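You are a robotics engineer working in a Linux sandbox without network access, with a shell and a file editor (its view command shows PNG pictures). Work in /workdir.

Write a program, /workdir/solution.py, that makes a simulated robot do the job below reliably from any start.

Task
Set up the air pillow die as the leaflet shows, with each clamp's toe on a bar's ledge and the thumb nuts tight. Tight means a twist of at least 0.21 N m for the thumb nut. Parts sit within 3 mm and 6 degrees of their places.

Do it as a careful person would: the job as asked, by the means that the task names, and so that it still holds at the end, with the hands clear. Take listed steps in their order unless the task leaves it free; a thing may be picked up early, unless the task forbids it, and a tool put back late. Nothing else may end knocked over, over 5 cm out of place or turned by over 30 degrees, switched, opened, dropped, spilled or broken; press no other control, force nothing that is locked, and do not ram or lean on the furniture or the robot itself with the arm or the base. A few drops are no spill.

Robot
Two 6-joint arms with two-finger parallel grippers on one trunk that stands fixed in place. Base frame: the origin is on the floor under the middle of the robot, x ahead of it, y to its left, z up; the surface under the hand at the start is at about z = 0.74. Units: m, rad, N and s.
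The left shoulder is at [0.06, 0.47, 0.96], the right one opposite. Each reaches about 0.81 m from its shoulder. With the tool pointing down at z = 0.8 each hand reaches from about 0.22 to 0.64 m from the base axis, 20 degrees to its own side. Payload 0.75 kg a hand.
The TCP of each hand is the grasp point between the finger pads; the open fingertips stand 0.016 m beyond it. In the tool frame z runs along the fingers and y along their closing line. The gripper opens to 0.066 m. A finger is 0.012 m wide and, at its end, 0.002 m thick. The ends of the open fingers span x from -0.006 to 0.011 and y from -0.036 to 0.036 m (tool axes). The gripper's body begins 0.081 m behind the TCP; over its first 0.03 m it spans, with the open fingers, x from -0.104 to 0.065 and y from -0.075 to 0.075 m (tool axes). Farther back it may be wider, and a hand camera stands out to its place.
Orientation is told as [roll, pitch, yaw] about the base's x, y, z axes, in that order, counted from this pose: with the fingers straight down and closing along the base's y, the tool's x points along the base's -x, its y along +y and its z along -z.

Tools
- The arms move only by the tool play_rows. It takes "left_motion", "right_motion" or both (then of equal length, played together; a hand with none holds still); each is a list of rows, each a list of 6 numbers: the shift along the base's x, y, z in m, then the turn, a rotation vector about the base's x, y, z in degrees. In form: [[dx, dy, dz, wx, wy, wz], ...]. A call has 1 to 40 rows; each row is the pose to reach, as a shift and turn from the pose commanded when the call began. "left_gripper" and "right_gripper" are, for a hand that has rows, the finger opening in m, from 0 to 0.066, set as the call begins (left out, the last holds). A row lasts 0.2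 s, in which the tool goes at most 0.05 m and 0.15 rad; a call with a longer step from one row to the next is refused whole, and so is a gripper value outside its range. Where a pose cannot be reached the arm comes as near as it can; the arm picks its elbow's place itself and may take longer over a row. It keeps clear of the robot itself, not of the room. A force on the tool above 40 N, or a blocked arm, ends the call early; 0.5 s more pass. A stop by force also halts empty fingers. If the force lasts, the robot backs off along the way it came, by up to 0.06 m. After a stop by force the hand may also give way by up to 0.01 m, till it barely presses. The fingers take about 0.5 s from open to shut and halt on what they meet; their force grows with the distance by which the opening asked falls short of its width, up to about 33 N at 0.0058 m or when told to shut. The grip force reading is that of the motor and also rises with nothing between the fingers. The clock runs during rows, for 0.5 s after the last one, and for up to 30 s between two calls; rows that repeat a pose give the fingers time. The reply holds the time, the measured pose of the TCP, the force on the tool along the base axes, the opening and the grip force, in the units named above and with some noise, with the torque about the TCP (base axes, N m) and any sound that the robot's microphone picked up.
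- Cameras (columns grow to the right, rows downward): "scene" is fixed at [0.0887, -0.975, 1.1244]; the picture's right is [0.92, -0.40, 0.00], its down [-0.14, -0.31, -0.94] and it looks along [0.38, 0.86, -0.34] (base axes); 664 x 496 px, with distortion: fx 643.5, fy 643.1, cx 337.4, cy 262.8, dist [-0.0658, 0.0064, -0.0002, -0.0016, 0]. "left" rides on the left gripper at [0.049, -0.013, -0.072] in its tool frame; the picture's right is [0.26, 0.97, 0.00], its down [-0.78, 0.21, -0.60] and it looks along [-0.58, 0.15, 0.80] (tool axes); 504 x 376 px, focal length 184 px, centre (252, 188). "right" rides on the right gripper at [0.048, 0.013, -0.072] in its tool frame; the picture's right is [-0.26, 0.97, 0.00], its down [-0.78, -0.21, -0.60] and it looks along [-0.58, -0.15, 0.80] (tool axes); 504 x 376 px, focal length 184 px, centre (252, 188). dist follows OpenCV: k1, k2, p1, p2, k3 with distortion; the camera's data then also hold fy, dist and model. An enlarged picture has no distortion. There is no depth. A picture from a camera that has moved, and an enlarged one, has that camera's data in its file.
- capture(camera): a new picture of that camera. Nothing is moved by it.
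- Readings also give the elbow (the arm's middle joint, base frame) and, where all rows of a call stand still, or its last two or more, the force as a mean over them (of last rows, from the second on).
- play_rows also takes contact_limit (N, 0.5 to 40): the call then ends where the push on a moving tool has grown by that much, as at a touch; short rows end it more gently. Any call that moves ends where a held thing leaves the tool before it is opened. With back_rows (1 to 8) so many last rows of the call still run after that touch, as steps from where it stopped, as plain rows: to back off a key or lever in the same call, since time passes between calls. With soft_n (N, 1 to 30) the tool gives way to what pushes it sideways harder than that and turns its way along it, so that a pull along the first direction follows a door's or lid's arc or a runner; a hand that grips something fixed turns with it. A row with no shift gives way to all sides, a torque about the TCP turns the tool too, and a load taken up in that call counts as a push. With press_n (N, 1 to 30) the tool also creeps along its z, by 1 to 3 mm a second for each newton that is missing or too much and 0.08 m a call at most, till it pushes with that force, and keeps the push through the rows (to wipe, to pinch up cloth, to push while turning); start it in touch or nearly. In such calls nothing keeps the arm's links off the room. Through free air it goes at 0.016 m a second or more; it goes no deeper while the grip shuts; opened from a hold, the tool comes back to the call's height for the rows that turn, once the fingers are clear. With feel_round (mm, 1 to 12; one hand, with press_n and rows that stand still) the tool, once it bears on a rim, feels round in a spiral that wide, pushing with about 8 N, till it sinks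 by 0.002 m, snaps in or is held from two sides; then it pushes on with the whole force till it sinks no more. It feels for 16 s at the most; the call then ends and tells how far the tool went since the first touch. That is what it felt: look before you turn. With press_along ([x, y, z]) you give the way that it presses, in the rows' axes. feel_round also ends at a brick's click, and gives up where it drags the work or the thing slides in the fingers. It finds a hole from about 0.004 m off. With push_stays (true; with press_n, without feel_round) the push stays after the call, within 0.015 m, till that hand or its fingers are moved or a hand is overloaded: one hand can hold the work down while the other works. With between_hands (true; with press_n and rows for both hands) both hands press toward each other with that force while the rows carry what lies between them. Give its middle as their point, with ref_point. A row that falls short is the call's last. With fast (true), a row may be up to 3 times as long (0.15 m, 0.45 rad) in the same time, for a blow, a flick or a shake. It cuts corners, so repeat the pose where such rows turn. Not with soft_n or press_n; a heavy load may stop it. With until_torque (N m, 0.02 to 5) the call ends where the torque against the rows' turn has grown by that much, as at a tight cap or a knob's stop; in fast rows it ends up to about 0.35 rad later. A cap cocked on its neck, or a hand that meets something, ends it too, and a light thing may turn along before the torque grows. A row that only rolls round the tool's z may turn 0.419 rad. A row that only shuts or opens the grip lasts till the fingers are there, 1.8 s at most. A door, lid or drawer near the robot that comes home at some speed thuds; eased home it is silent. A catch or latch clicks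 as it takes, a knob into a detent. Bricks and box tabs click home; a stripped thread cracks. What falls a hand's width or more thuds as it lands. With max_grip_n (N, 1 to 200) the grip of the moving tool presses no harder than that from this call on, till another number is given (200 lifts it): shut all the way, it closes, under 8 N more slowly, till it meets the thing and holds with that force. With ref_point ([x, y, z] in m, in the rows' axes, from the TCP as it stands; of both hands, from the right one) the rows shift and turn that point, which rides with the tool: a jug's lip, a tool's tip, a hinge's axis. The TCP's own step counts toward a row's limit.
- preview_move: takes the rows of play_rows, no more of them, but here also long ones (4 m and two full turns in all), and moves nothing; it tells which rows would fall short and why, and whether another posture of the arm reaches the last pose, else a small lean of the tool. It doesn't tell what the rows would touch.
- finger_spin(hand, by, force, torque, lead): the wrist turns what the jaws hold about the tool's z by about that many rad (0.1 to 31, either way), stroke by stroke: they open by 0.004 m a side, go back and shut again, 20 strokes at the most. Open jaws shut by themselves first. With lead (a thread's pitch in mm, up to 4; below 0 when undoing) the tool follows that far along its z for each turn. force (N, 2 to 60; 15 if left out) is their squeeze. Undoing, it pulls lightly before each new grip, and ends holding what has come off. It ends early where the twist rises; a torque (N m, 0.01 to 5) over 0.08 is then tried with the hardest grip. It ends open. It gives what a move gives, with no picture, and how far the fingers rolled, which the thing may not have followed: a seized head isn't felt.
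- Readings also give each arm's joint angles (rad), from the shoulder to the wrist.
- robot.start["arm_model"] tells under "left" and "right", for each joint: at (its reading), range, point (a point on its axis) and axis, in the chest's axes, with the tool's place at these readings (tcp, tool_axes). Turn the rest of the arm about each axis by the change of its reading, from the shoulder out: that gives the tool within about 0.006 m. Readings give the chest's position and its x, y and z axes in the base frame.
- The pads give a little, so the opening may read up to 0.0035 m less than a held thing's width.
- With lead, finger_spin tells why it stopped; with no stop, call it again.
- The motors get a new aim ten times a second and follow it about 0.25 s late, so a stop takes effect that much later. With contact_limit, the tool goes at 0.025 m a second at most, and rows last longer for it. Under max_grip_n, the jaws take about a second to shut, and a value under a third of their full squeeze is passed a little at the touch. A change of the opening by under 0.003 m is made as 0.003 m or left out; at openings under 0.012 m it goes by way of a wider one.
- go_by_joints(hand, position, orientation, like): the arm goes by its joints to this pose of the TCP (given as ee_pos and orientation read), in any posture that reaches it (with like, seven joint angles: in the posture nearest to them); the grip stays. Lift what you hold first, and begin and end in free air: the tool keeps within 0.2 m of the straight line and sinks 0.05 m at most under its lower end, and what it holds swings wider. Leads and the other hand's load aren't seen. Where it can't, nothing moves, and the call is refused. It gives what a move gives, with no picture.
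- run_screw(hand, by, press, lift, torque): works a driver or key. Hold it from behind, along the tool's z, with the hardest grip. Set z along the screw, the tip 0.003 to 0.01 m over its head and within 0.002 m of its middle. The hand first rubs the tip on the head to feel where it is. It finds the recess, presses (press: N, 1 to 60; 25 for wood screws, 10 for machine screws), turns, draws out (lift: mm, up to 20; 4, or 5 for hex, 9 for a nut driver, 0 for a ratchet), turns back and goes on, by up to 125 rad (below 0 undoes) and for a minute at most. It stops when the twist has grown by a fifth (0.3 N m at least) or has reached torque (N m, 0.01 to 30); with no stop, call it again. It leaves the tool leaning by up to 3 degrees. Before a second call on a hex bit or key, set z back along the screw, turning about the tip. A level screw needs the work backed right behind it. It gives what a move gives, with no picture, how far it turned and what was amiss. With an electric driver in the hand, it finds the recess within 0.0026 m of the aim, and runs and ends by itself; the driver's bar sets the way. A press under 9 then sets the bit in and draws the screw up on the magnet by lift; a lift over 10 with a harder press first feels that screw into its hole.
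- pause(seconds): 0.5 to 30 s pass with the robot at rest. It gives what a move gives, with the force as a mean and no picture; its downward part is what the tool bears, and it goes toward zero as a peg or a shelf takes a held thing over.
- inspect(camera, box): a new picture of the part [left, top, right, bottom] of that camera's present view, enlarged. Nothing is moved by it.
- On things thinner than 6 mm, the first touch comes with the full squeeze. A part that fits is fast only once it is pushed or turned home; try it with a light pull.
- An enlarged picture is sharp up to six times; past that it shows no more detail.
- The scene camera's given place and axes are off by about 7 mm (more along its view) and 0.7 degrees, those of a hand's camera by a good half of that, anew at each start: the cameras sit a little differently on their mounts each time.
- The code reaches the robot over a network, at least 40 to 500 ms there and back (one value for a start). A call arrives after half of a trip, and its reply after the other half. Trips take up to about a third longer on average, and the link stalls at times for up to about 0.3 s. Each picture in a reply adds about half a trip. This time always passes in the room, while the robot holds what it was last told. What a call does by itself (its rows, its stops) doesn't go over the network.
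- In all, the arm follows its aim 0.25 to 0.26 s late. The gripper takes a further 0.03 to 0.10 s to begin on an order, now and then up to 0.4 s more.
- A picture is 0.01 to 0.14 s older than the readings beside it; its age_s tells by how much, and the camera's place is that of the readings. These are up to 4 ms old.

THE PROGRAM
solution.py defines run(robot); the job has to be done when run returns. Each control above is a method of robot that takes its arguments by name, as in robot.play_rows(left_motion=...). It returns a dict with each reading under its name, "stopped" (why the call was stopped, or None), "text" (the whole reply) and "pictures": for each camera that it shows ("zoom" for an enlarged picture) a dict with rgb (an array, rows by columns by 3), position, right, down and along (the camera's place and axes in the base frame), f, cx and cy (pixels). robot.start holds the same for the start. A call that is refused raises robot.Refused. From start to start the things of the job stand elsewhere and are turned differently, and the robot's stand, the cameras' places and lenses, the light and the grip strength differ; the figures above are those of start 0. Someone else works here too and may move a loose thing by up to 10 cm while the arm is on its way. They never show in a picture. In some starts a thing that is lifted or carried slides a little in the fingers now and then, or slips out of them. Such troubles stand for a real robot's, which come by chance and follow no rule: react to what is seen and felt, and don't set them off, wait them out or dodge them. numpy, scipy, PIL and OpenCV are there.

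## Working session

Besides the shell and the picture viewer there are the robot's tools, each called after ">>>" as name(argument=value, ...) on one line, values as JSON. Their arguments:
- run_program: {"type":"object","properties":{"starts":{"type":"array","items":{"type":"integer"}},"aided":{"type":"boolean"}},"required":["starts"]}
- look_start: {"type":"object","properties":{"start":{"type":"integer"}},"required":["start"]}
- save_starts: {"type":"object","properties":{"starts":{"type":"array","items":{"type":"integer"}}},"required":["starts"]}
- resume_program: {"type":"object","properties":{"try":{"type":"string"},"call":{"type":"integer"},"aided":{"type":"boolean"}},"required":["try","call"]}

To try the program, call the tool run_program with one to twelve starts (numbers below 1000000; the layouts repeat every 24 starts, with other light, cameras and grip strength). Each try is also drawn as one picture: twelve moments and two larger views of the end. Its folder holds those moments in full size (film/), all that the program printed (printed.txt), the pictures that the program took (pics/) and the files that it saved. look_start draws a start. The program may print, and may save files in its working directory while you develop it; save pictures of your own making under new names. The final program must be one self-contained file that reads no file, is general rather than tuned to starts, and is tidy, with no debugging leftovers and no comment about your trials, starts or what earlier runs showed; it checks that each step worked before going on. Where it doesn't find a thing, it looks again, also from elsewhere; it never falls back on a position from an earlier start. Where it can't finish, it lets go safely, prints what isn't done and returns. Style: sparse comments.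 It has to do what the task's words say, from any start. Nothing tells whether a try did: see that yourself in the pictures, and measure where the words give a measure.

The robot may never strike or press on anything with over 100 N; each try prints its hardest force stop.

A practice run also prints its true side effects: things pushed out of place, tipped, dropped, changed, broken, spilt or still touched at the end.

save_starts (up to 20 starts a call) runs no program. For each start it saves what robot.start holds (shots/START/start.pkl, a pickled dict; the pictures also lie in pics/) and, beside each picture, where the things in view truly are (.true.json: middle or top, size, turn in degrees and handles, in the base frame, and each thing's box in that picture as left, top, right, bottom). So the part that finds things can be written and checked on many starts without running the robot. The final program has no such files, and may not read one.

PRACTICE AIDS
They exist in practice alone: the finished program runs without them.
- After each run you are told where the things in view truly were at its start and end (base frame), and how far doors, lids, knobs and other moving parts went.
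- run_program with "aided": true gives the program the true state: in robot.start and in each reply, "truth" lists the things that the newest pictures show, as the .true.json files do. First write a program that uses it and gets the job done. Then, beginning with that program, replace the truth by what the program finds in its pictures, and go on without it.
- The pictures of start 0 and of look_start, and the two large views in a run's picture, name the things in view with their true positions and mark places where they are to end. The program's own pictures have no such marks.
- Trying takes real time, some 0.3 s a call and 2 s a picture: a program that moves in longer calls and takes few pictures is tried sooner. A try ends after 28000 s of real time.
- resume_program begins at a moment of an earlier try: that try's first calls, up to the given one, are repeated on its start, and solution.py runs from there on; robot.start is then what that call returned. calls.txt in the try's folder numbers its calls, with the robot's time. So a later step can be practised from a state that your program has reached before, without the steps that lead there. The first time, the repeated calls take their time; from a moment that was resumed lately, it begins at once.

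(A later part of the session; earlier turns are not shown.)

View /workdir/tmp/m0.png

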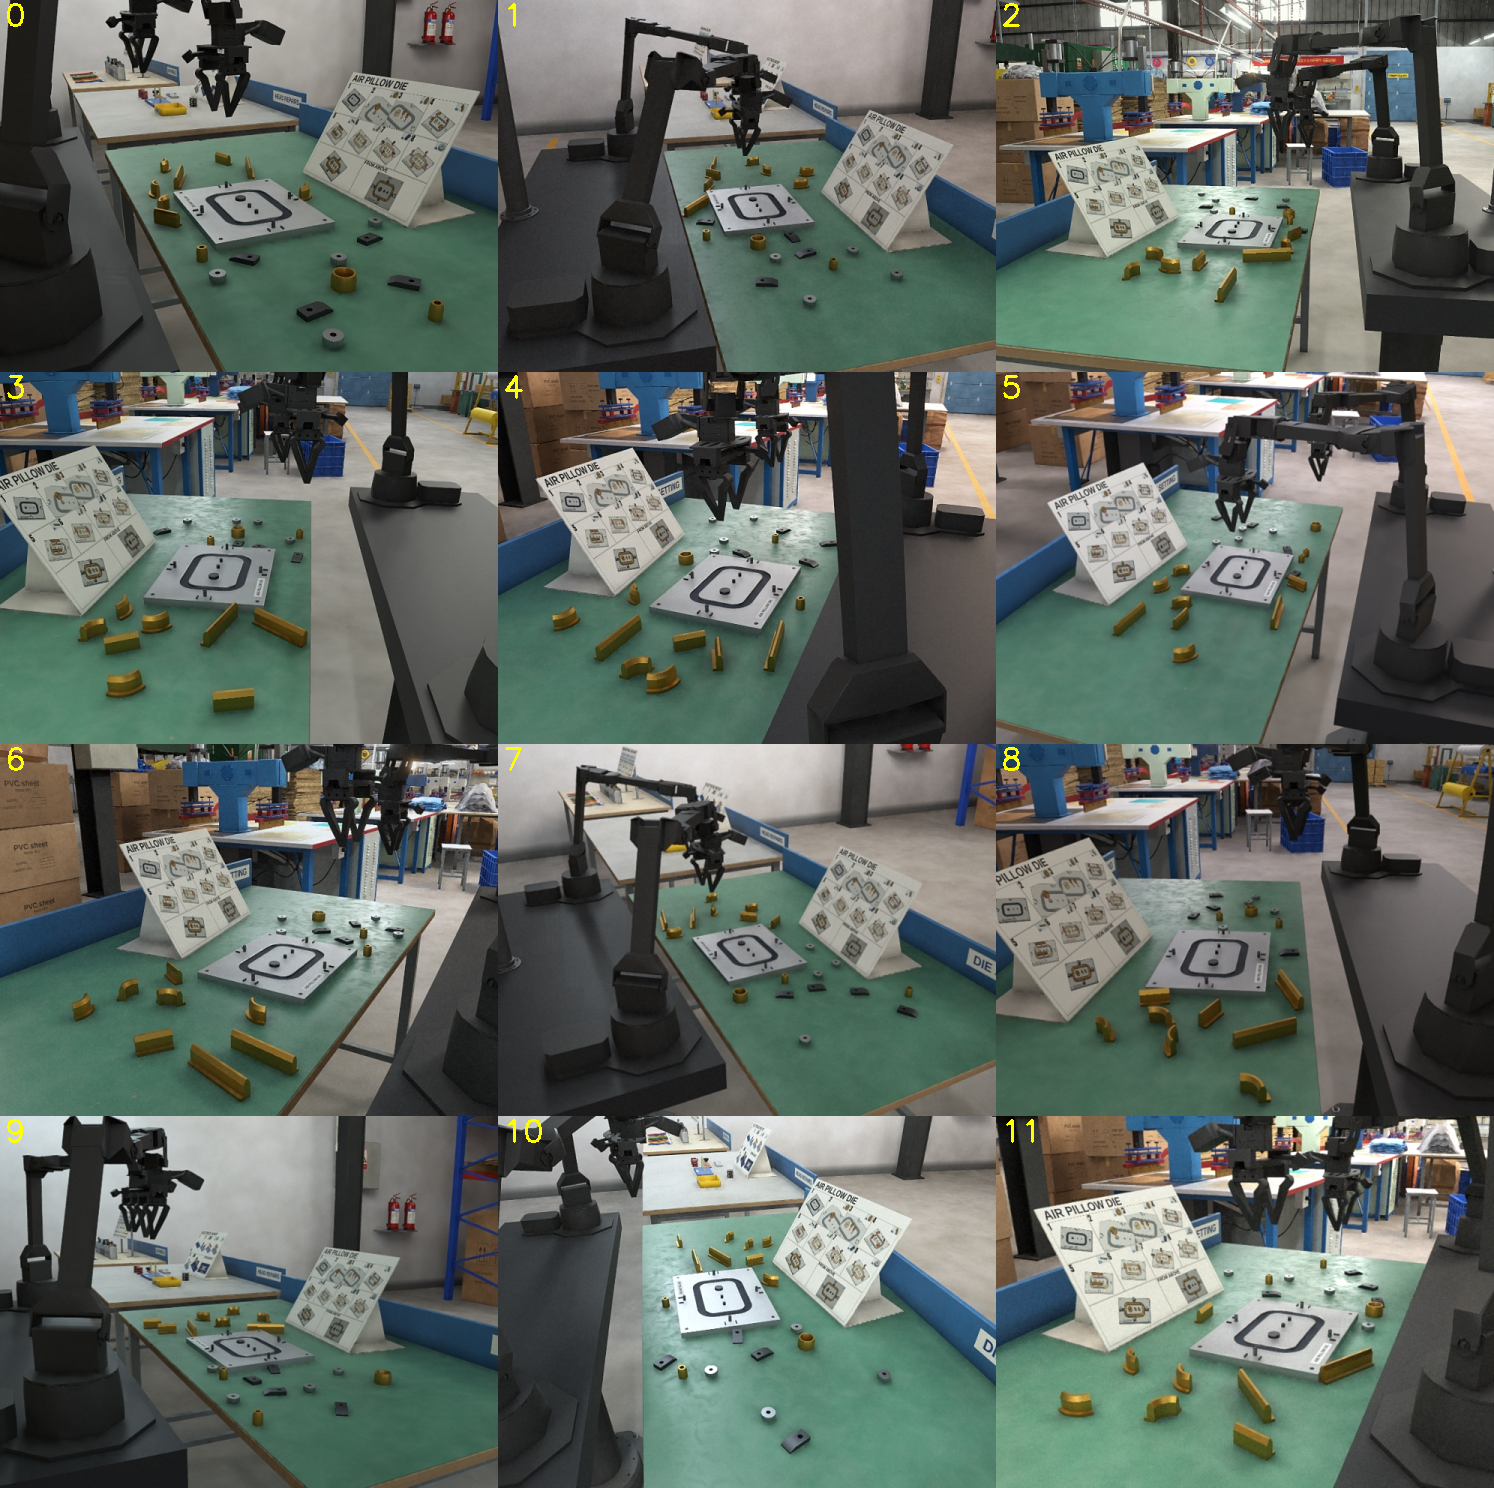

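```bash
cd /workdir; cat > tmp/top.py <<'E'
import pickle,cv2,numpy as np,json
def top(p,z,x0=0.2,x1=0.9,y0=-0.65,y1=0.55,res=0.002):
    xs=np.arange(x1,x0,-res); ys=np.arange(y1,y0,-res)
    X,Y=np.meshgrid(xs,ys,indexing='ij')
    P=np.stack([X,Y,np.full_like(X,z)],-1)-p['position']
    c=P@np.array([p['right'],p['down'],p['along']]).T
    u=c[...,0]/c[...,2]; v=c[...,1]/c[...,2]
    if 'dist' in p:
        k=p['dist']; r2=u*u+v*v; g=1+k[0]*r2+k[1]*r2*r2
        u,v=u*g+2*k[2]*u*v+k[3]*(r2+2*u*u),v*g+k[2]*(r2+2*v*v)+2*k[3]*u*v
    return cv2.remap(p['rgb'][:,:,::-1].copy(),(u*p['f']+p['cx']).astype('f4'),(v*p.get('fy',p['f'])+p['cy']).astype('f4'),cv2.INTER_LINEAR)
ims=[]
allp={}
for s in range(24):
    d=pickle.load(open(f'shots/{s}/start.pkl','rb'))
    im=top(d['pictures']['scene'],0.74,res=0.003)
    for x in np.arange(.2,.9,.1): cv2.line(im,(0,int((.9-x)/.003)),(8,int((.9-x)/.003)),(0,0,255))
    cv2.putText(im,str(s),(15,25),0,.7,(0,255,255),2)
    ims.append(im)
    for t in json.load(open(f'shots/{s}/pics/000_scene.true.json'))['things']:
        allp.setdefault(t['name'],[]).append(t['centre']+[t['yaw']])
cv2.imwrite('tmp/top.png',np.vstack([np.hstack(ims[i*4:i*4+4]) for i in range(6)]))
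for k,v in allp.items():
    v=np.array(v); print(k,len(v),v.min(0),v.max(0))
E
python3 tmp/top.py
```

```text
corner electrode 96 [ 2.30e-01 -8.40e-02  7.56e-01 -1.77e+02] [  0.789   0.523   0.756 178.   ]
long bar electrode 48 [ 2.35e-01  3.80e-02  7.56e-01 -1.63e+02] [  0.716   0.527   0.756 171.   ]
toe clamp 96 [   0.25    -0.57     0.745 -179.   ] [7.41e-01 4.10e-02 7.45e-01 1.80e+02]
short bar electrode 48 [ 2.22e-01 -4.60e-02  7.56e-01 -1.74e+02] [  0.703   0.51    0.756 178.   ]
valve ring electrode 24 [   0.268   -0.495    0.753 -180.   ] [ 7.46e-01 -9.50e-02  7.53e-01  1.78e+02]
spot electrode 48 [   0.24    -0.531    0.753 -179.   ] [7.54e-01 7.00e-03 7.53e-01 1.68e+02]
thumb nut 24 [   0.262   -0.621    0.747 -174.   ] [  0.741   0.      0.747 169.   ]
```

View /workdir/tmp/top.png

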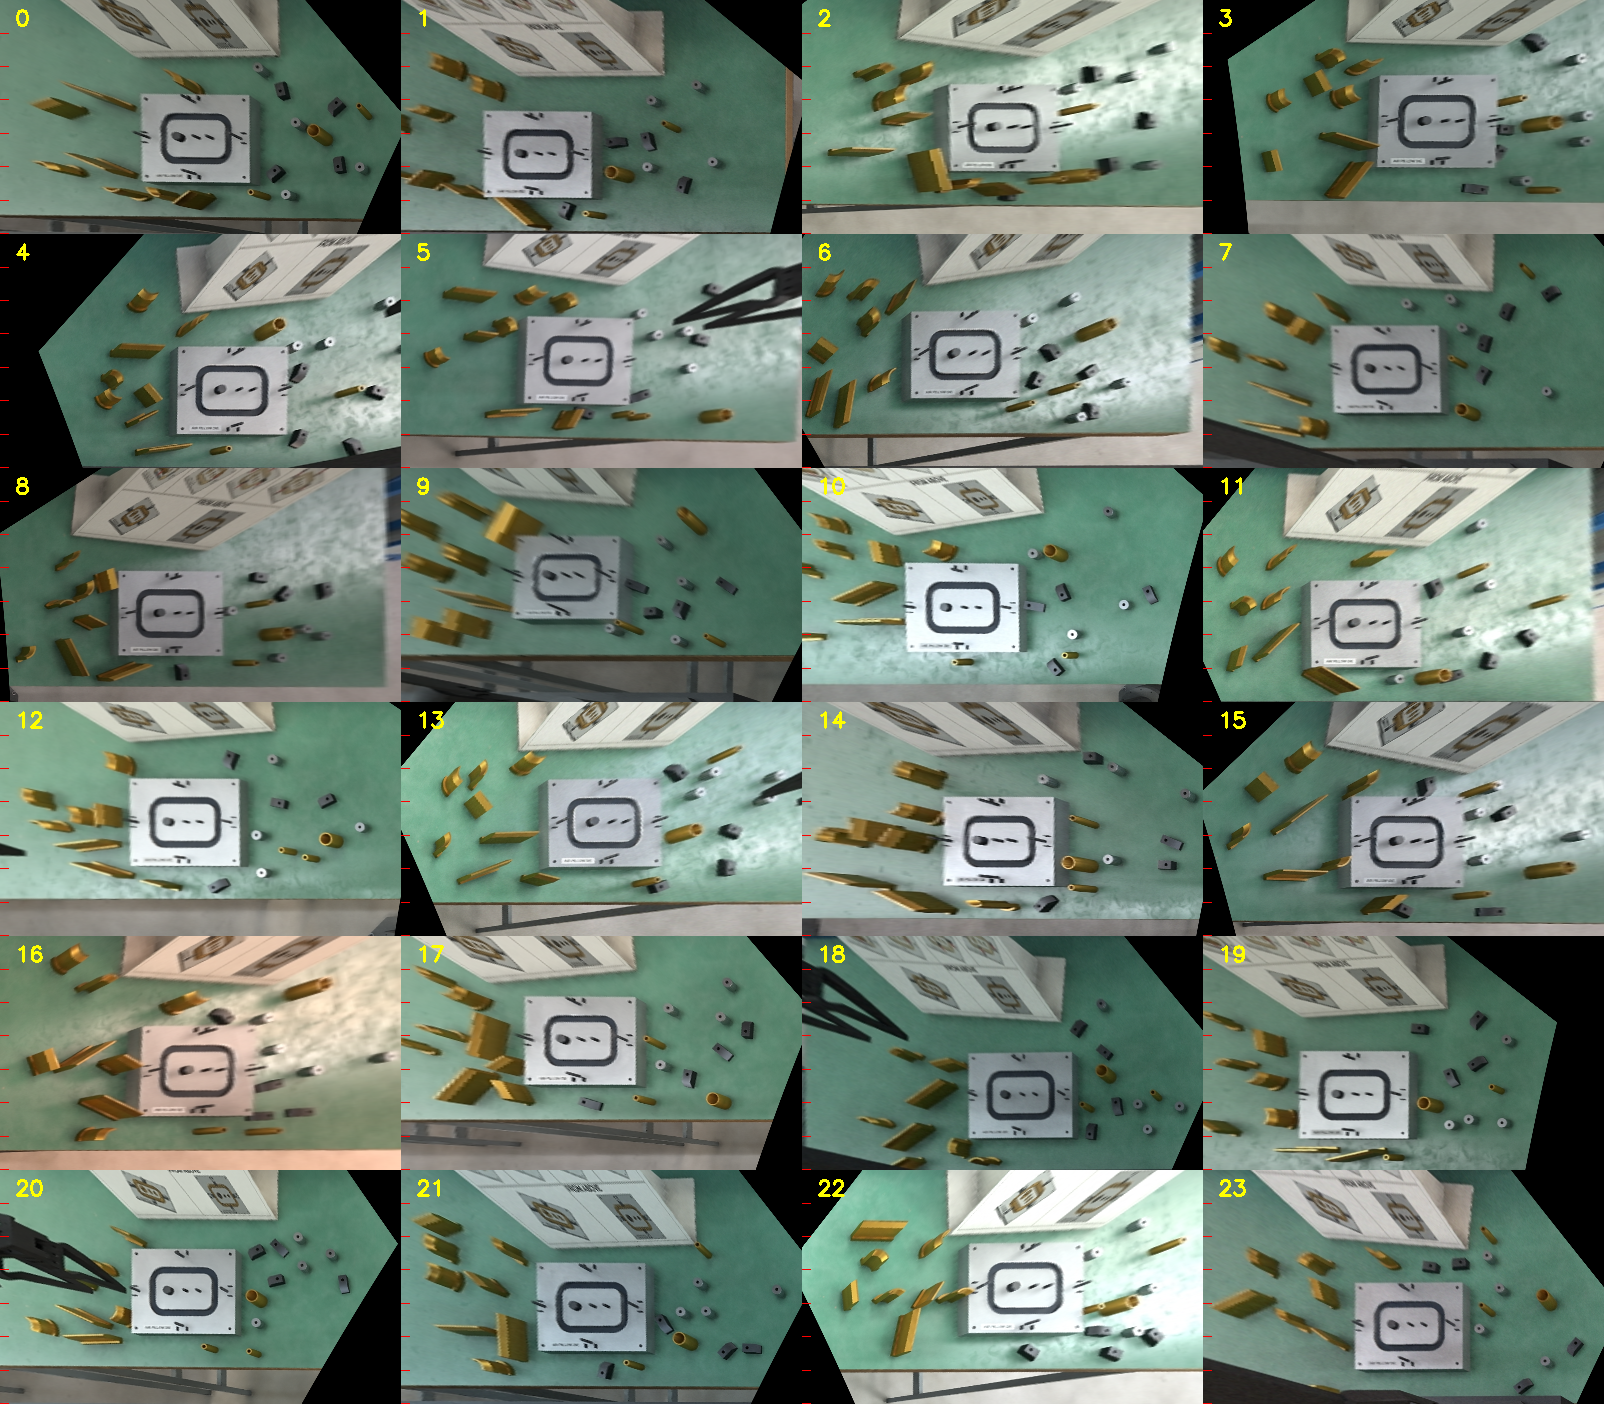

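```bash
cd /workdir; cat > tmp/k.py <<'E'
import pickle,numpy as np,json
np.set_printoptions(precision=3,suppress=True,linewidth=200)
for s in range(26):
    d=pickle.load(open(f'shots/{s}/start.pkl','rb'))
    m=d['arm_model']
    p=np.array(m['left']['point']); 
    T=json.load(open(f'shots/{s}/pics/000_scene.true.json'))['things']
    c=np.array([t['centre'][:2] for t in T])
    dl=np.linalg.norm(c-[.06,.47],axis=1); dr=np.linalg.norm(c-[.06,-.47],axis=1)
    print(s,p[1],m['right']['point'][1],np.linalg.norm(p[3]-p[1]).round(4),np.linalg.norm(p[5]-p[3]).round(4),np.linalg.norm(p[5]-m['left']['tcp']).round(4),np.sort(np.minimum(dl,dr))[-5:])
E
python3 tmp/k.py
cat > solution.py <<'E'
import numpy as np, time
def run(robot):
    t=time.time()
    r=robot.play_rows(right_motion=[[0.01*i,0,-0.01*i,0,0,0] for i in range(1,6)])
    print(r['text'],list(r['pictures']),list(r.keys()),time.time()-t)
    t=time.time()
    r=robot.capture(camera='right');print(r['text'],list(r['pictures']),list(r.keys()),time.time()-t)
    t=time.time()
    r=robot.pause(seconds=0.5);print(r['text'],list(r['pictures']),list(r.keys()),time.time()-t)
    t=time.time()
    r=robot.preview_move(right_motion=[[0.02*i,0.02*i,-0.015*i,0,0,0] for i in range(1,11)]);print(r['text'],list(r['pictures']),list(r.keys()),time.time()-t)
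    t=time.time()
    r=robot.go_by_joints(hand='right',position=[0.45,-0.1,0.88],orientation=[0,0,0.5]);print(r['text'],list(r['pictures']),list(r.keys()),time.time()-t)
    for b in ([0,0,664,496],[200,0,460,200],[260,80,460,280]):
        r=robot.inspect(camera='scene',box=b)
    t=time.time()
    r=robot.capture(camera='right')
    r=robot.inspect(camera='right',box=[126,60,378,248]);print(r['text'],time.time()-t)
    r=robot.inspect(camera='right',box=[0,0,504,376]);print(r['text'],time.time()-t)
    r=robot.play_rows(right_motion=[[0,0,0,0,0,0]]*3,right_gripper=0.02)
    r=robot.inspect(camera='right',box=[168,100,336,226]);print(r['text'],time.time()-t)
    r=robot.go_by_joints(hand='left',position=[0.45,0.25,0.85],orientation=[0,0,0])
    r=robot.go_by_joints(hand='right',position=[0.40,-0.45,0.85],orientation=[0,0,1.57])
    r=robot.capture(camera='scene')
    r=robot.go_by_joints(hand='right',position=[0.40,-0.35,0.85],orientation=[0,0,0])
    r=robot.capture(camera='scene')
E
```

```text
0 [0.06 0.47 0.  ] [0.06, -0.47, 0.0] 0.3059 0.3 0.1997 [0.512 0.518 0.584 0.597 0.725]
1 [0.06 0.47 0.  ] [0.06, -0.47, 0.0] 0.3059 0.3 0.1997 [0.488 0.542 0.58  0.597 0.623]
2 [0.06 0.47 0.  ] [0.06, -0.47, 0.0] 0.3058 0.3 0.1997 [0.573 0.621 0.632 0.65  0.652]
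3 [0.06 0.47 0.  ] [0.06, -0.47, 0.0] 0.3059 0.3 0.1997 [0.593 0.601 0.679 0.688 0.696]
4 [0.06 0.47 0.  ] [0.06, -0.47, 0.0] 0.3058 0.2999 0.1997 [0.524 0.561 0.597 0.688 0.712]
5 [0.06 0.47 0.  ] [0.06, -0.47, 0.0] 0.3059 0.3 0.1997 [0.654 0.689 0.691 0.697 0.732]
6 [0.06 0.47 0.  ] [0.06, -0.47, 0.0] 0.3059 0.3001 0.1997 [0.564 0.567 0.651 0.657 0.666]
7 [0.06 0.47 0.  ] [0.06, -0.47, 0.0] 0.3059 0.3 0.1998 [0.605 0.641 0.657 0.692 0.694]
8 [0.06 0.47 0.  ] [0.06, -0.47, 0.0] 0.3058 0.3 0.1997 [0.506 0.521 0.553 0.569 0.574]
9 [0.06 0.47 0.  ] [0.06, -0.47, 0.0] 0.3058 0.3 0.1997 [0.602 0.676 0.704 0.704 0.736]
10 [0.06 0.47 0.  ] [0.06, -0.47, 0.0] 0.3058 0.3 0.1998 [0.582 0.606 0.618 0.655 0.703]
11 [0.06 0.47 0.  ] [0.06, -0.47, 0.0] 0.3058 0.3 0.1997 [0.544 0.571 0.575 0.585 0.676]
12 [0.06 0.47 0.  ] [0.06, -0.47, 0.0] 0.3058 0.3 0.1998 [0.536 0.548 0.564 0.715 0.715]
13 [0.06 0.47 0.  ] [0.06, -0.47, 0.0] 0.3059 0.3 0.1997 [0.614 0.624 0.661 0.666 0.679]
14 [0.06 0.47 0.  ] [0.06, -0.47, 0.0] 0.3058 0.3 0.1997 [0.519 0.568 0.597 0.673 0.692]
15 [0.06 0.47 0.  ] [0.06, -0.47, 0.0] 0.3059 0.3 0.1997 [0.608 0.617 0.659 0.663 0.691]
16 [0.06 0.47 0.  ] [0.06, -0.47, 0.0] 0.3058 0.3 0.1997 [0.671 0.672 0.701 0.713 0.721]
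17 [0.06 0.47 0.  ] [0.06, -0.47, 0.0] 0.3059 0.2999 0.1997 [0.556 0.577 0.66  0.681 0.689]
18 [0.06 0.47 0.  ] [0.06, -0.47, 0.0] 0.3058 0.3 0.1997 [0.493 0.512 0.538 0.577 0.602]
19 [0.06 0.47 0.  ] [0.06, -0.47, 0.0] 0.3059 0.3001 0.1997 [0.529 0.538 0.571 0.612 0.662]
20 [0.06 0.47 0.  ] [0.06, -0.47, 0.0] 0.3058 0.3 0.1998 [0.56  0.58  0.629 0.643 0.692]
21 [0.06 0.47 0.  ] [0.06, -0.47, 0.0] 0.3059 0.2999 0.1998 [0.525 0.581 0.584 0.633 0.649]
22 [0.06 0.47 0.  ] [0.06, -0.47, 0.0] 0.3058 0.3 0.1997 [0.556 0.575 0.602 0.634 0.644]
23 [0.06 0.47 0.  ] [0.06, -0.47, 0.0] 0.3059 0.3 0.1998 [0.601 0.622 0.634 0.641 0.71 ]
24 [0.06 0.47 0.  ] [0.06, -0.47, 0.0] 0.3059 0.3 0.1997 [0.512 0.518 0.584 0.597 0.725]
25 [0.06 0.47 0.  ] [0.06, -0.47, 0.0] 0.3058 0.3 0.1997 [0.488 0.542 0.58  0.597 0.623]
```

>>> run_program(starts=[0])

```text
start 0: the program ran to its end; ended at 17 s after 18 calls; force stops 0; side effects: none; picture: runs/004_start0/film.png
truly, at the start (base frame, m): corner electrode middle [0.307, 0.144, 0.756], turned 130.0 degrees; corner electrode middle [0.301, 0.034, 0.756], turned 100.0 degrees; corner electrode middle [0.631, -0.023, 0.756], turned -91.0 degrees; corner electrode middle [0.383, 0.334, 0.756], turned -70.0 degrees; long bar electrode middle [0.391, 0.216, 0.756], turned -111.0 degrees; toe clamp middle [0.626, -0.28, 0.745], turned 104.0 degrees; short bar electrode middle [0.554, 0.336, 0.756], turned -72.0 degrees; toe clamp middle [0.577, -0.438, 0.745], turned -138.0 degrees; long bar electrode middle [0.588, 0.22, 0.756], turned -108.0 degrees; toe clamp middle [0.409, -0.449, 0.745], turned 99.0 degrees; short bar electrode middle [0.295, -0.046, 0.756], turned -53.0 degrees; toe clamp middle [0.379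, -0.258, 0.745], turned -139.0 degrees; valve ring electrode middle [0.486, -0.404, 0.753], turned 170.0 degrees; spot electrode middle [0.312, -0.228, 0.753], turned 162.0 degrees; spot electrode middle [0.555, -0.531, 0.753], turned -26.0 degrees; thumb nut middle [0.314, -0.305, 0.747], turned 72.0 degrees
truly, at the end (base frame, m): corner electrode middle [0.307, 0.144, 0.756], turned 130.0 degrees; corner electrode middle [0.301, 0.034, 0.756], turned 100.0 degrees; corner electrode middle [0.631, -0.023, 0.756], turned -91.0 degrees; corner electrode middle [0.383, 0.334, 0.756], turned -70.0 degrees; long bar electrode middle [0.391, 0.216, 0.756], turned -111.0 degrees; toe clamp middle [0.626, -0.28, 0.745], turned 104.0 degrees; short bar electrode middle [0.554, 0.336, 0.756], turned -72.0 degrees; toe clamp middle [0.577, -0.438, 0.745], turned -138.0 degrees; long bar electrode middle [0.588, 0.22, 0.756], turned -108.0 degrees; toe clamp middle [0.409, -0.449, 0.745], turned 99.0 degrees; short bar electrode middle [0.295, -0.046, 0.756], turned -53.0 degrees; toe clamp middle [0.379, -0.258, 0.745], turned -139.0 degrees; valve ring electrode middle [0.486, -0.404, 0.753], turned 170.0 degrees; spot electrode middle [0.312, -0.228, 0.753], turned 162.0 degrees; spot electrode middle [0.555, -0.531, 0.753], turned -26.0 degrees; thumb nut middle [0.314, -0.305, 0.747], turned 72.0 degrees
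oint angles: [1.07, 0.377, 0.0, 1.063, 0.0, 1.719, 1.065]
left_elbow: [0.1399, 0.324, 1.2171]
right_ee_pos: [0.4265, -0.1747, 0.9486]
right_orientation: [-0.012, 0.016, 0.002]
right_force: [-6.4, -4.4, -0.3]
right_mean force: [-6.73, -5.48, -0.55]
right_wrist_torque: [-0.09, 0.18, -0.01]
right_opening: 0.066
right_finger_force: 0.0
right_joint angles: [0.677, 0.435, 0.0, 1.333, 0.0, 1.393, 0.675]
right_elbow: [0.2, -0.3569, 1.2072]
chest position: [-0.0, -0.0, 0.9599]
chest axes: [[1.0, 0.0, 0.0], [0.0, 1.0, 0.0], [0.0, 0.0, 1.0]] [] ['stopped', 'text', 'time_s', 'left_ee_pos', 'left_orientation', 'left_force', 'left_mean force', 'left_wrist_torque', 'left_opening', 'left_finger_force', 'left_joint angles', 'left_elbow', 'right_ee_pos', 'right_orientation', 'right_force', 'right_mean force', 'right_wrist_torque', 'right_opening', 'right_finger_force', 'right_joint angles', 'right_elbow', 'chest position', 'chest axes', 'pictures'] 0.6047420501708984
right hand would fall short: row 5, 6, 7, 8, 9, 10 (row 5: the arm is stretched; short by 0.029 m and 0.0 rad; no clear posture reaches the last pose from here) [] ['stopped', 'text', 'right hand would fall short', 'pictures'] 0.17256379127502441
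time_s: 5.0
left_ee_pos: [0.2806, 0.0667, 1.0559]
left_orientation: [0.018, 0.007, -0.003]
left_force: [-1.2, 2.5, -1.8]
left_wrist_torque: [-0.19, -0.01, 0.0]
left_opening: 0.066
left_finger_force: 0.1
left_joint angles: [1.07, 0.377, 0.0, 1.063, -0.002, 1.719, 1.065]
left_elbow: [0.1399, 0.324, 1.2171]
right_ee_pos: [0.4454, -0.1035, 0.8718]
right_orientation: [-0.007, 0.025, 0.497]
right_force: [-8.3, -8.8, 0.0]
right_wrist_torque: [-0.09, 0.01, 0.0]
right_opening: 0.066
right_finger_force: 0.0
right_joint angles: [0.761, 0.737, 0.0, 1.073, 0.0, 1.358, 0.262]
right_elbow: [0.238, -0.301, 1.1419]
chest position: [-0.0, -0.0, 0.9599]
chest axes: [[1.0, 0.0, 0.0], [0.0, 1.0, 0.0], [0.0, 0.0, 1.0]] [] ['stopped', 'text', 'time_s', 'left_ee_pos', 'left_orientation', 'left_force', 'left_wrist_torque', 'left_opening', 'left_finger_force', 'left_joint angles', 'left_elbow', 'right_ee_pos', 'right_orientation', 'right_force', 'right_wrist_torque', 'right_opening', 'right_finger_force', 'right_joint angles', 'right_elbow', 'chest position', 'chest axes', 'pictures'] 0.6185648441314697
2.00 times; it has an f, cx and cy of its own 1.3582959175109863
1.00 times; it has an f, cx and cy of its own 1.8999316692352295
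2.98 times; it has an f, cx and cy of its own 3.074140787124634
```

```bash
cd /workdir; head -30 runs/004_start0/printed.txt; grep -n "pictures'\]" runs/004_start0/printed.txt | cut -c1-90,600-; cat runs/004_start0/calls.txt; ls runs/004_start0/pics/*.png; cd runs/004_start0/pics; python3 -c "
import cv2,glob,numpy as np
f=sorted(glob.glob('*.png'))[3:]
ims=[cv2.resize(cv2.imread(x),(664,496)) for x in f]
while len(ims)%3: ims.append(ims[0]*0)
cv2.imwrite('/workdir/tmp/a.png',np.vstack([np.hstack(ims[i:i+3]) for i in range(0,len(ims),3)]))
"
```

```text
time_s: 1.8
left_ee_pos: [0.2806, 0.0668, 1.0557]
left_orientation: [0.018, 0.007, -0.003]
left_force: [-1.9, 4.1, -1.9]
left_wrist_torque: [-0.15, 0.01, -0.04]
left_opening: 0.066
left_finger_force: 0.0
left_joint angles: [1.07, 0.377, 0.0, 1.065, 0.0, 1.719, 1.065]
left_elbow: [0.1399, 0.324, 1.2171]
right_ee_pos: [0.4259, -0.1753, 0.9488]
right_orientation: [-0.014, 0.017, 0.002]
right_force: [-7.3, -6.6, -0.6]
right_wrist_torque: [-0.1, 0.19, -0.02]
right_opening: 0.066
right_finger_force: 0.0
right_joint angles: [0.677, 0.433, 0.0, 1.335, 0.0, 1.396, 0.675]
right_elbow: [0.2, -0.3569, 1.2072]
right joints allow a turn about the tool's z of: [2.269, -3.665]
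chest position: [-0.0, -0.0, 0.9599]
chest axes: [[1.0, 0.0, 0.0], [0.0, 1.0, 0.0], [0.0, 0.0, 1.0]] [] ['stopped', 'text', 'time_s', 'left_ee_pos', 'left_orientation', 'left_force', 'left_wrist_torque', 'left_opening', 'left_finger_force', 'left_joint angles', 'left_elbow', 'right_ee_pos', 'right_orientation', 'right_force', 'right_wrist_torque', 'right_opening', 'right_finger_force', 'right_joint angles', 'right_elbow', "right joints allow a turn about the tool's z of", 'chest position', 'chest axes', 'pictures'] 0.9530990123748779
taken ['right'] ['stopped', 'text', 'taken', 'pictures'] 0.7592604160308838
time_s: 3.4
left_ee_pos: [0.2806, 0.0668, 1.0558]
left_orientation: [0.018, 0.007, -0.003]
left_force: [-1.0, 3.2, -2.4]
left_mean force: [-1.71, 3.63, -2.15]
left_wrist_torque: [-0.16, -0.03, 0.0]
left_opening: 0.066
left_finger_force: 0.1
left_joint angles: [1.07, 0.377, 0.0, 1.063, 0.0, 1.719, 1.065]
20:chest axes: [[1.0, 0.0, 0.0], [0.0, 1.0, 0.0], [0.0, 0.0, 1.0]] [] ['stopped', 'text', 
21:taken ['right'] ['stopped', 'text', 'taken', 'pictures'] 0.7592604160308838
42:chest axes: [[1.0, 0.0, 0.0], [0.0, 1.0, 0.0], [0.0, 0.0, 1.0]] [] ['stopped', 'text', 
43:right hand would fall short: row 5, 6, 7, 8, 9, 10 (row 5: the arm is stretched; short 
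62:chest axes: [[1.0, 0.0, 0.0], [0.0, 1.0, 0.0], [0.0, 0.0, 1.0]] [] ['stopped', 'text', 
1 1.8 s play_rows
2 2.0 s capture
3 3.4 s pause
4 3.7 s preview_move
5 5.0 s go_by_joints
6 5.3 s inspect
7 5.6 s inspect
8 6.0 s inspect
9 6.4 s capture
10 6.8 s inspect
11 7.2 s inspect
12 8.9 s play_rows
13 9.2 s inspect
14 11.1 s go_by_joints
15 13.3 s go_by_joints
16 13.6 s capture
17 16.1 s go_by_joints
18 16.3 s capture
runs/004_start0/pics/000_left.png
runs/004_start0/pics/000_right.png
runs/004_start0/pics/000_scene.png
runs/004_start0/pics/002_right.png
runs/004_start0/pics/006_zoom.png
runs/004_start0/pics/008_zoom.png
runs/004_start0/pics/009_zoom.png
runs/004_start0/pics/010_right.png
runs/004_start0/pics/011_zoom.png
runs/004_start0/pics/012_zoom.png
runs/004_start0/pics/014_zoom.png
runs/004_start0/pics/018_scene.png
runs/004_start0/pics/020_scene.png
```

View /workdir/tmp/a.png

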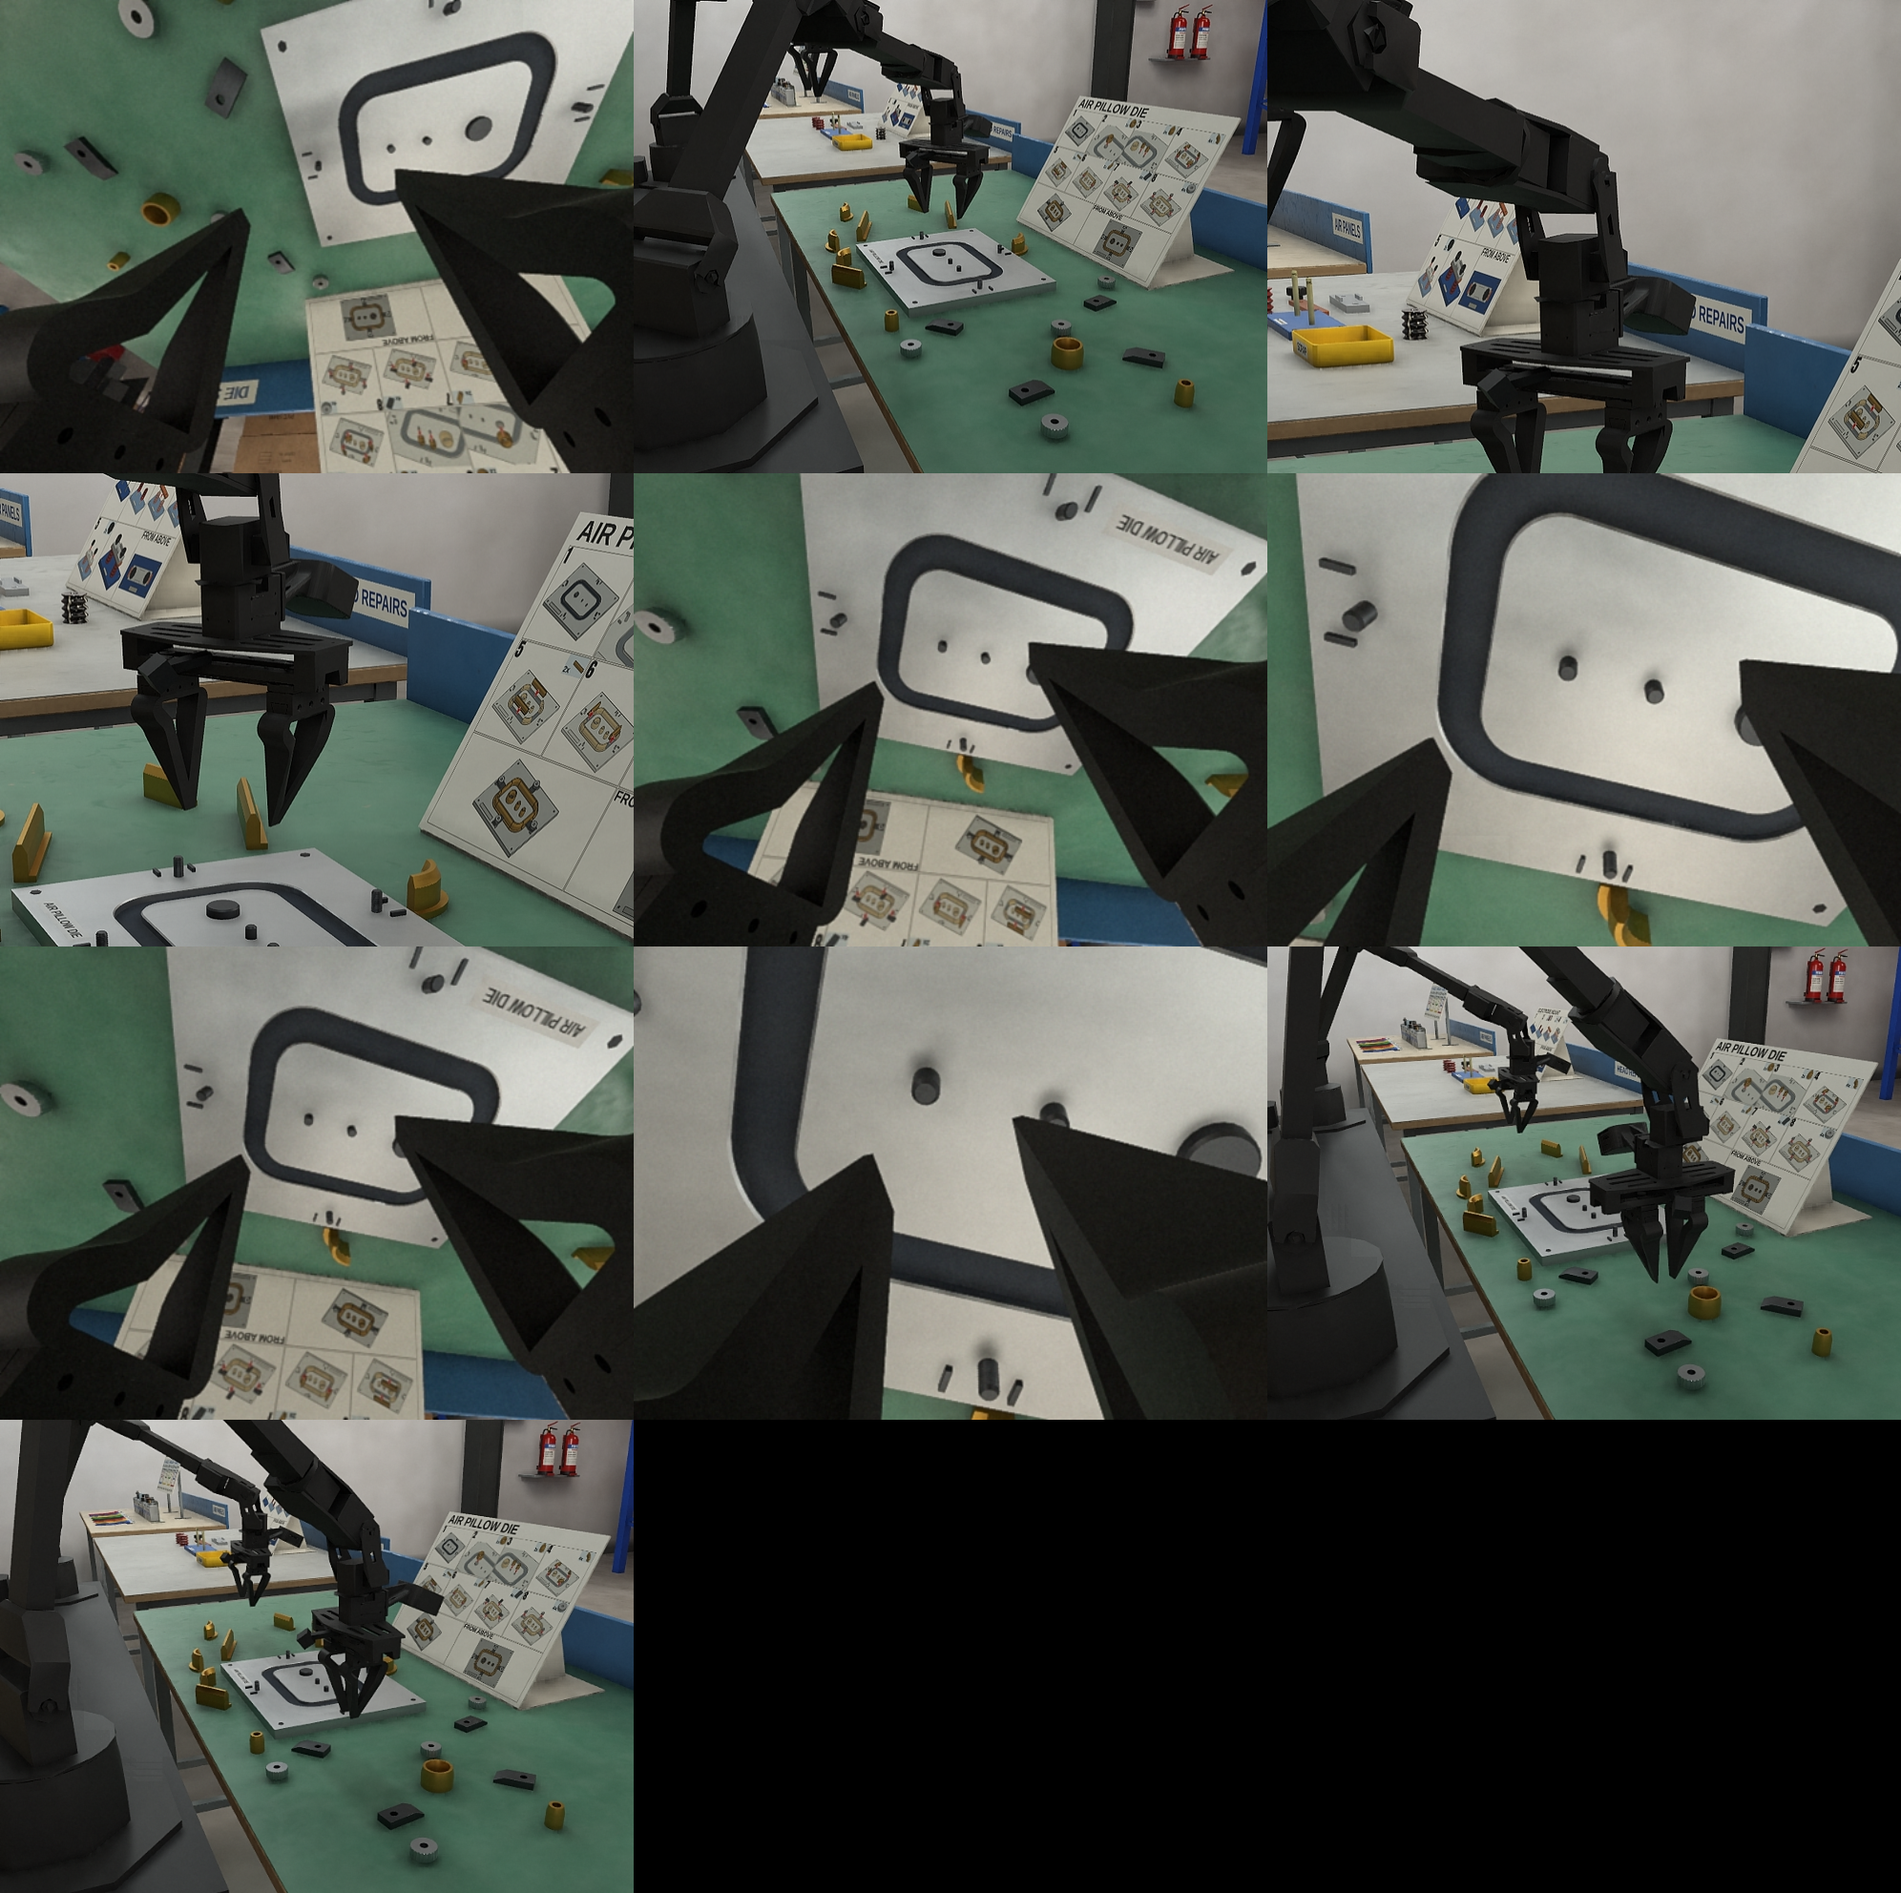

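```bash
cd /workdir; mkdir -p src; cat > src/kin.py <<'E'
import math
import numpy as np
from scipy.spatial.transform import Rotation

UP = np.array([0.0, 0.0, 1.0])
TOOL_DOWN = np.diag([-1.0, 1.0, -1.0])


def rot(v):
    v = np.asarray(v, float)
    a = math.sqrt(v @ v)
    if a < 1e-12:
        return np.eye(3)
    k = np.array([[0, -v[2], v[1]], [v[2], 0, -v[0]], [-v[1], v[0], 0]]) / a
    return np.eye(3) + math.sin(a) * k + (1 - math.cos(a)) * k @ k


def rotvec(r):
    return Rotation.from_matrix(r).as_rotvec()


def rx(a):
    c, s = math.cos(a), math.sin(a)
    return np.array([[1, 0, 0], [0, c, -s], [0, s, c]])


def ry(a):
    c, s = math.cos(a), math.sin(a)
    return np.array([[c, 0, s], [0, 1, 0], [-s, 0, c]])


def rz(a):
    c, s = math.cos(a), math.sin(a)
    return np.array([[c, -s, 0], [s, c, 0], [0, 0, 1]])


def pose(r=None, p=(0, 0, 0)):
    t = np.eye(4)
    if r is not None:
        t[:3, :3] = r
    t[:3, 3] = p
    return t


def inv(t):
    return pose(t[:3, :3].T, -t[:3, :3].T @ t[:3, 3])


def apply(t, pts):
    return np.asarray(pts) @ t[:3, :3].T + t[:3, 3]


def wrap(a):
    return (a + math.pi) % (2 * math.pi) - math.pi


class Chain:
    """Closed-form kinematics of one arm; the left arm mirrors the right one."""

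    def __init__(self, model, chest):
        pts = np.array(model["point"])
        self.side = 1.0 if model["axis"][0][2] > 0 else -1.0
        self.shoulder = pts[1] + chest
        self.upper = np.linalg.norm(pts[3] - pts[1])
        self.fore = np.linalg.norm(pts[5] - pts[3])
        self.hand = np.linalg.norm(model["tcp"] - pts[5])
        arm = pts[3] - pts[1]
        self.bend = math.atan2(math.hypot(*arm[:2]), arm[2]) - model["at"][1]
        self.limits = np.delete(np.array(model["range"]), 2, 0)
        self.sign = np.array([self.side, 1, 1, self.side, 1, self.side])

    def wrist(self, q):
        a, b = q[1] + self.bend, q[1] + q[2]
        out = self.upper * math.sin(a) + self.fore * math.sin(b)
        up = self.upper * math.cos(a) + self.fore * math.cos(b)
        return self.shoulder + rz(q[0] * self.side) @ [out, 0, up]

    def fk(self, q):
        s = q * self.sign
        r = rz(s[0]) @ ry(s[1] + s[2]) @ rz(s[3]) @ ry(s[4]) @ rz(s[5])
        return pose(r, self.wrist(q) + self.hand * r[:, 2])

    def stretch(self, t):
        return np.linalg.norm(t[:3, 3] - self.hand * t[:3, 2] - self.shoulder)

    def ik(self, t):
        w = t[:3, 3] - self.hand * t[:3, 2] - self.shoulder
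        d = np.linalg.norm(w)
        c = (d * d - self.upper ** 2 - self.fore ** 2) / (2 * self.upper * self.fore)
        e = math.acos(min(1.0, max(-1.0, c)))
        a = math.atan2(math.hypot(w[0], w[1]), w[2])
        a -= math.atan2(self.fore * math.sin(e), self.upper + self.fore * math.cos(e))
        az = math.atan2(w[1], w[0])
        m = (rz(az) @ ry(a + e)).T @ t[:3, :3]
        return self.sign * np.array([az, a - self.bend, e + self.bend, math.atan2(m[1, 2], m[0, 2]),
                                     math.acos(min(1.0, max(-1.0, m[2, 2]))), math.atan2(m[2, 1], -m[2, 0])])

    def jacobian(self, q):
        t = self.fk(q)
        cols = []
        for i in range(6):
            u = self.fk(q + 1e-5 * np.eye(6)[i])
            m = u[:3, :3] @ t[:3, :3].T
            cols.append(np.r_[u[:3, 3] - t[:3, 3], m[2, 1], m[0, 2], m[1, 0]] / 1e-5)
        return np.array(cols).T


def read_pose(reply, hand):
    a, b, c = reply[hand + "_orientation"]
    return pose(rz(c) @ ry(b) @ rx(a) @ TOOL_DOWN, reply[hand + "_ee_pos"])


def angles(r):
    return [float(a) for a in Rotation.from_matrix(r @ TOOL_DOWN).as_euler("xyz")]
E
cat > tmp/t.py <<'E'
import sys,pickle; sys.path.insert(0,'src')
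from kin import *
np.set_printoptions(precision=4,suppress=True,linewidth=200)
for s in range(4):
    d=pickle.load(open(f'shots/{s}/start.pkl','rb'))
    for h in ('left','right'):
        m=d['arm_model'][h]
        c=Chain(m,np.array(d['chest position']))
        q=np.delete(m['at'],2)
        T=c.fk(q); R=read_pose(d,h)
        p=d['pictures'][h]
        C=pose(np.array([p['right'],p['down'],p['along']]).T,p['position'])
        print(h,c.bend,T[:3,3]-R[:3,3],rotvec(T[:3,:3]@R[:3,:3].T),c.ik(R)-q)
        print((inv(R)@C)[:3].ravel())
E
python3 tmp/t.py
```

```text
left 0.1959173341292073 [0.0001 0.0001 0.0001] [-0.001  -0.0003 -0.0019] [ 0.0003  0.001  -0.0012 -0.0002  0.0012  0.0021]
[ 0.2545 -0.7759 -0.5773  0.0485  0.9671  0.2051  0.1507 -0.0124  0.0015 -0.5966  0.8025 -0.0718]
right 0.19598732233924543 [-0.  0.  0.] [0.0002 0.0013 0.0003] [ 0.0004 -0.0005  0.0008 -0.001  -0.0011  0.0007]
[-0.2567 -0.7761 -0.576   0.0489  0.9665 -0.2056 -0.1537  0.0123  0.0009 -0.596   0.8028 -0.0724]
left 0.19576246023838959 [-0.0001 -0.0001 -0.0001] [ 0.0014  0.0002 -0.0008] [-0.0008 -0.0004  0.0002  0.0012 -0.0005 -0.0003]
[ 0.2565 -0.7748 -0.5779  0.0481  0.9665  0.2055  0.1537 -0.0133 -0.0004 -0.598   0.8016 -0.0715]
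right 0.1958921874416404 [-0.0001 -0.0002 -0.0001] [-0.0001  0.0007 -0.0001] [ 0.0003  0.0007 -0.0014 -0.0006  0.0002  0.0001]
[-0.2563 -0.7752 -0.5773  0.0481  0.9666 -0.2054 -0.1536  0.0137  0.0005 -0.5975  0.8019 -0.0722]
left 0.19595621144332212 [-0.0002  0.0001 -0.    ] [-0.0001  0.001  -0.0009] [ 0.0003  0.0002 -0.0004 -0.0007 -0.0005  0.0012]
[ 0.2549 -0.7763 -0.5767  0.0485  0.967   0.2046  0.1521 -0.0123 -0.     -0.5963  0.8027 -0.0715]
right 0.1958746364889632 [-0.0001  0.0001  0.0003] [-0.0008  0.0013  0.0007] [-0.0002 -0.0009  0.0023 -0.0005 -0.0028  0.0006]
[-0.2568 -0.7762 -0.5758  0.0495  0.9665 -0.2057 -0.1538  0.0124  0.001  -0.596   0.803  -0.0723]
left 0.19605281427485455 [0.     0.0001 0.0002] [0.0006 0.     0.0006] [ 0.0001 -0.      0.0006  0.0004 -0.0011 -0.0005]
[ 0.2566 -0.7747 -0.578   0.0484  0.9666  0.2057  0.1534 -0.0129  0.     -0.5979  0.8015 -0.0718]
right 0.19590000526929455 [-0.      0.0001 -0.0002] [0.0009 0.0006 0.001 ] [ 0.0003 -0.0002 -0.0004 -0.001   0.0006  0.0015]
[-0.2565 -0.7751 -0.5776  0.0487  0.9665 -0.2062 -0.1527  0.0118 -0.0007 -0.5974  0.8021 -0.072 ]
```

```bash
cd /workdir; cat > src/exp_base.py <<'E'

import pickle, time
LOG = []
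class A:
    def __init__(s, robot, hand):
        s.r, s.h = robot, hand
        s.c = Chain(robot.start['arm_model'][hand], np.array([0, 0, .96]))
        s.cmd = None
        s.last = robot.start
    def log(s, kind, r, **k):
        s.last = r
        LOG.append(dict(kind=kind, hand=s.h, cmd=s.cmd.copy(), r={a: b for a, b in r.items() if a != 'text'}, **k))
        return r
    def go(s, T):
        r = s.r.go_by_joints(hand=s.h, position=T[:3, 3].tolist(), orientation=angles(T[:3, :3]))
        s.cmd = T.copy()
        return s.log('go', r)
    def move(s, T, hold=0, step=0.03, astep=0.1, **k):
        d = T[:3, 3] - s.cmd[:3, 3]; w = rotvec(T[:3, :3] @ s.cmd[:3, :3].T)
        n = max(1, int(math.ceil(max(np.linalg.norm(d) / step, np.linalg.norm(w) / astep))))
        rows = [np.r_[d * i / n, np.degrees(w) * i / n].tolist() for i in range(1, n + 1)]
        rows += [rows[-1]] * hold
        if 'grip' in k: k[s.h + '_gripper'] = k.pop('grip')
        r = s.r.play_rows(**{s.h + '_motion': rows}, **k)
        s.cmd = T.copy()
        if r['stopped']: print('STOP', r['stopped'])
        return s.log('move', r)
    def pause(s, t):
        return s.log('pause', s.r.pause(seconds=t))
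    def pic(s, tag, box=None, cam=None):
        cam = cam or s.h
        r = s.r.capture(camera=cam) if box is None else s.r.inspect(camera=cam, box=[int(b) for b in box])
        p = list(r['pictures'].values())[0]
        LOG.append(dict(kind='pic', tag=tag, hand=s.h, cam=cam, box=box, pic=p, r={a: b for a, b in s.last.items() if a != 'text'}, cmd=None if s.cmd is None else s.cmd.copy()))
        return p
def tool(p, yaw, tilt=0, az=0):
    return pose(rot(np.array([math.sin(az), -math.cos(az), 0]) * tilt) @ rz(yaw) @ TOOL_DOWN, p)
def proj(p, X):
    c = np.array([p['right'], p['down'], p['along']]) @ (np.array(X) - p['position'])
    return np.array([c[0] / c[2] * p['f'] + p['cx'], c[1] / c[2] * p['f'] + p['cy']])
def dump():
    pickle.dump(LOG, open('log.pkl', 'wb'))
E
cat > src/e1.py <<'E'

def run(robot):
    rng = np.random.default_rng(0)
    L, R = A(robot, 'left'), A(robot, 'right')
    L.go(tool([.3, .4, 1.0], 0))
    for a, other, poses in ((R, L, [tool([.42, -.12, .86], .6), tool([.55, -.05, .86], .7+2.6, .5, .7)]), (L, R, [tool([.42, .12, .86], -.6), tool([.52, .0, .86], -.8, .45, -.8)])):
        for T in poses:
            a.go(T); a.pause(1); a.pause(3)
            q = a.c.ik(T)
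            q0 = q.copy()
            for i in range(30):
                q = q + rng.normal(size=6) * [.006, .006, .01, .02, .02, .02] * rng.choice([.3, 1, 2]) - .2 * (q - q0)
                q[2] = max(q[2], .3)
                a.move(a.c.fk(q))
                if i % 3 == 0: a.pause(.5)
                if i % 10 == 0: a.pause(4)
                if i % 2 == 0: a.pic('fr')
        a.go(tool([.3, -.4 * a.c.side, 1.0], 0))
    dump()
E
cat src/kin.py src/exp_base.py src/e1.py > solution.py
```

```text
(no output)
```

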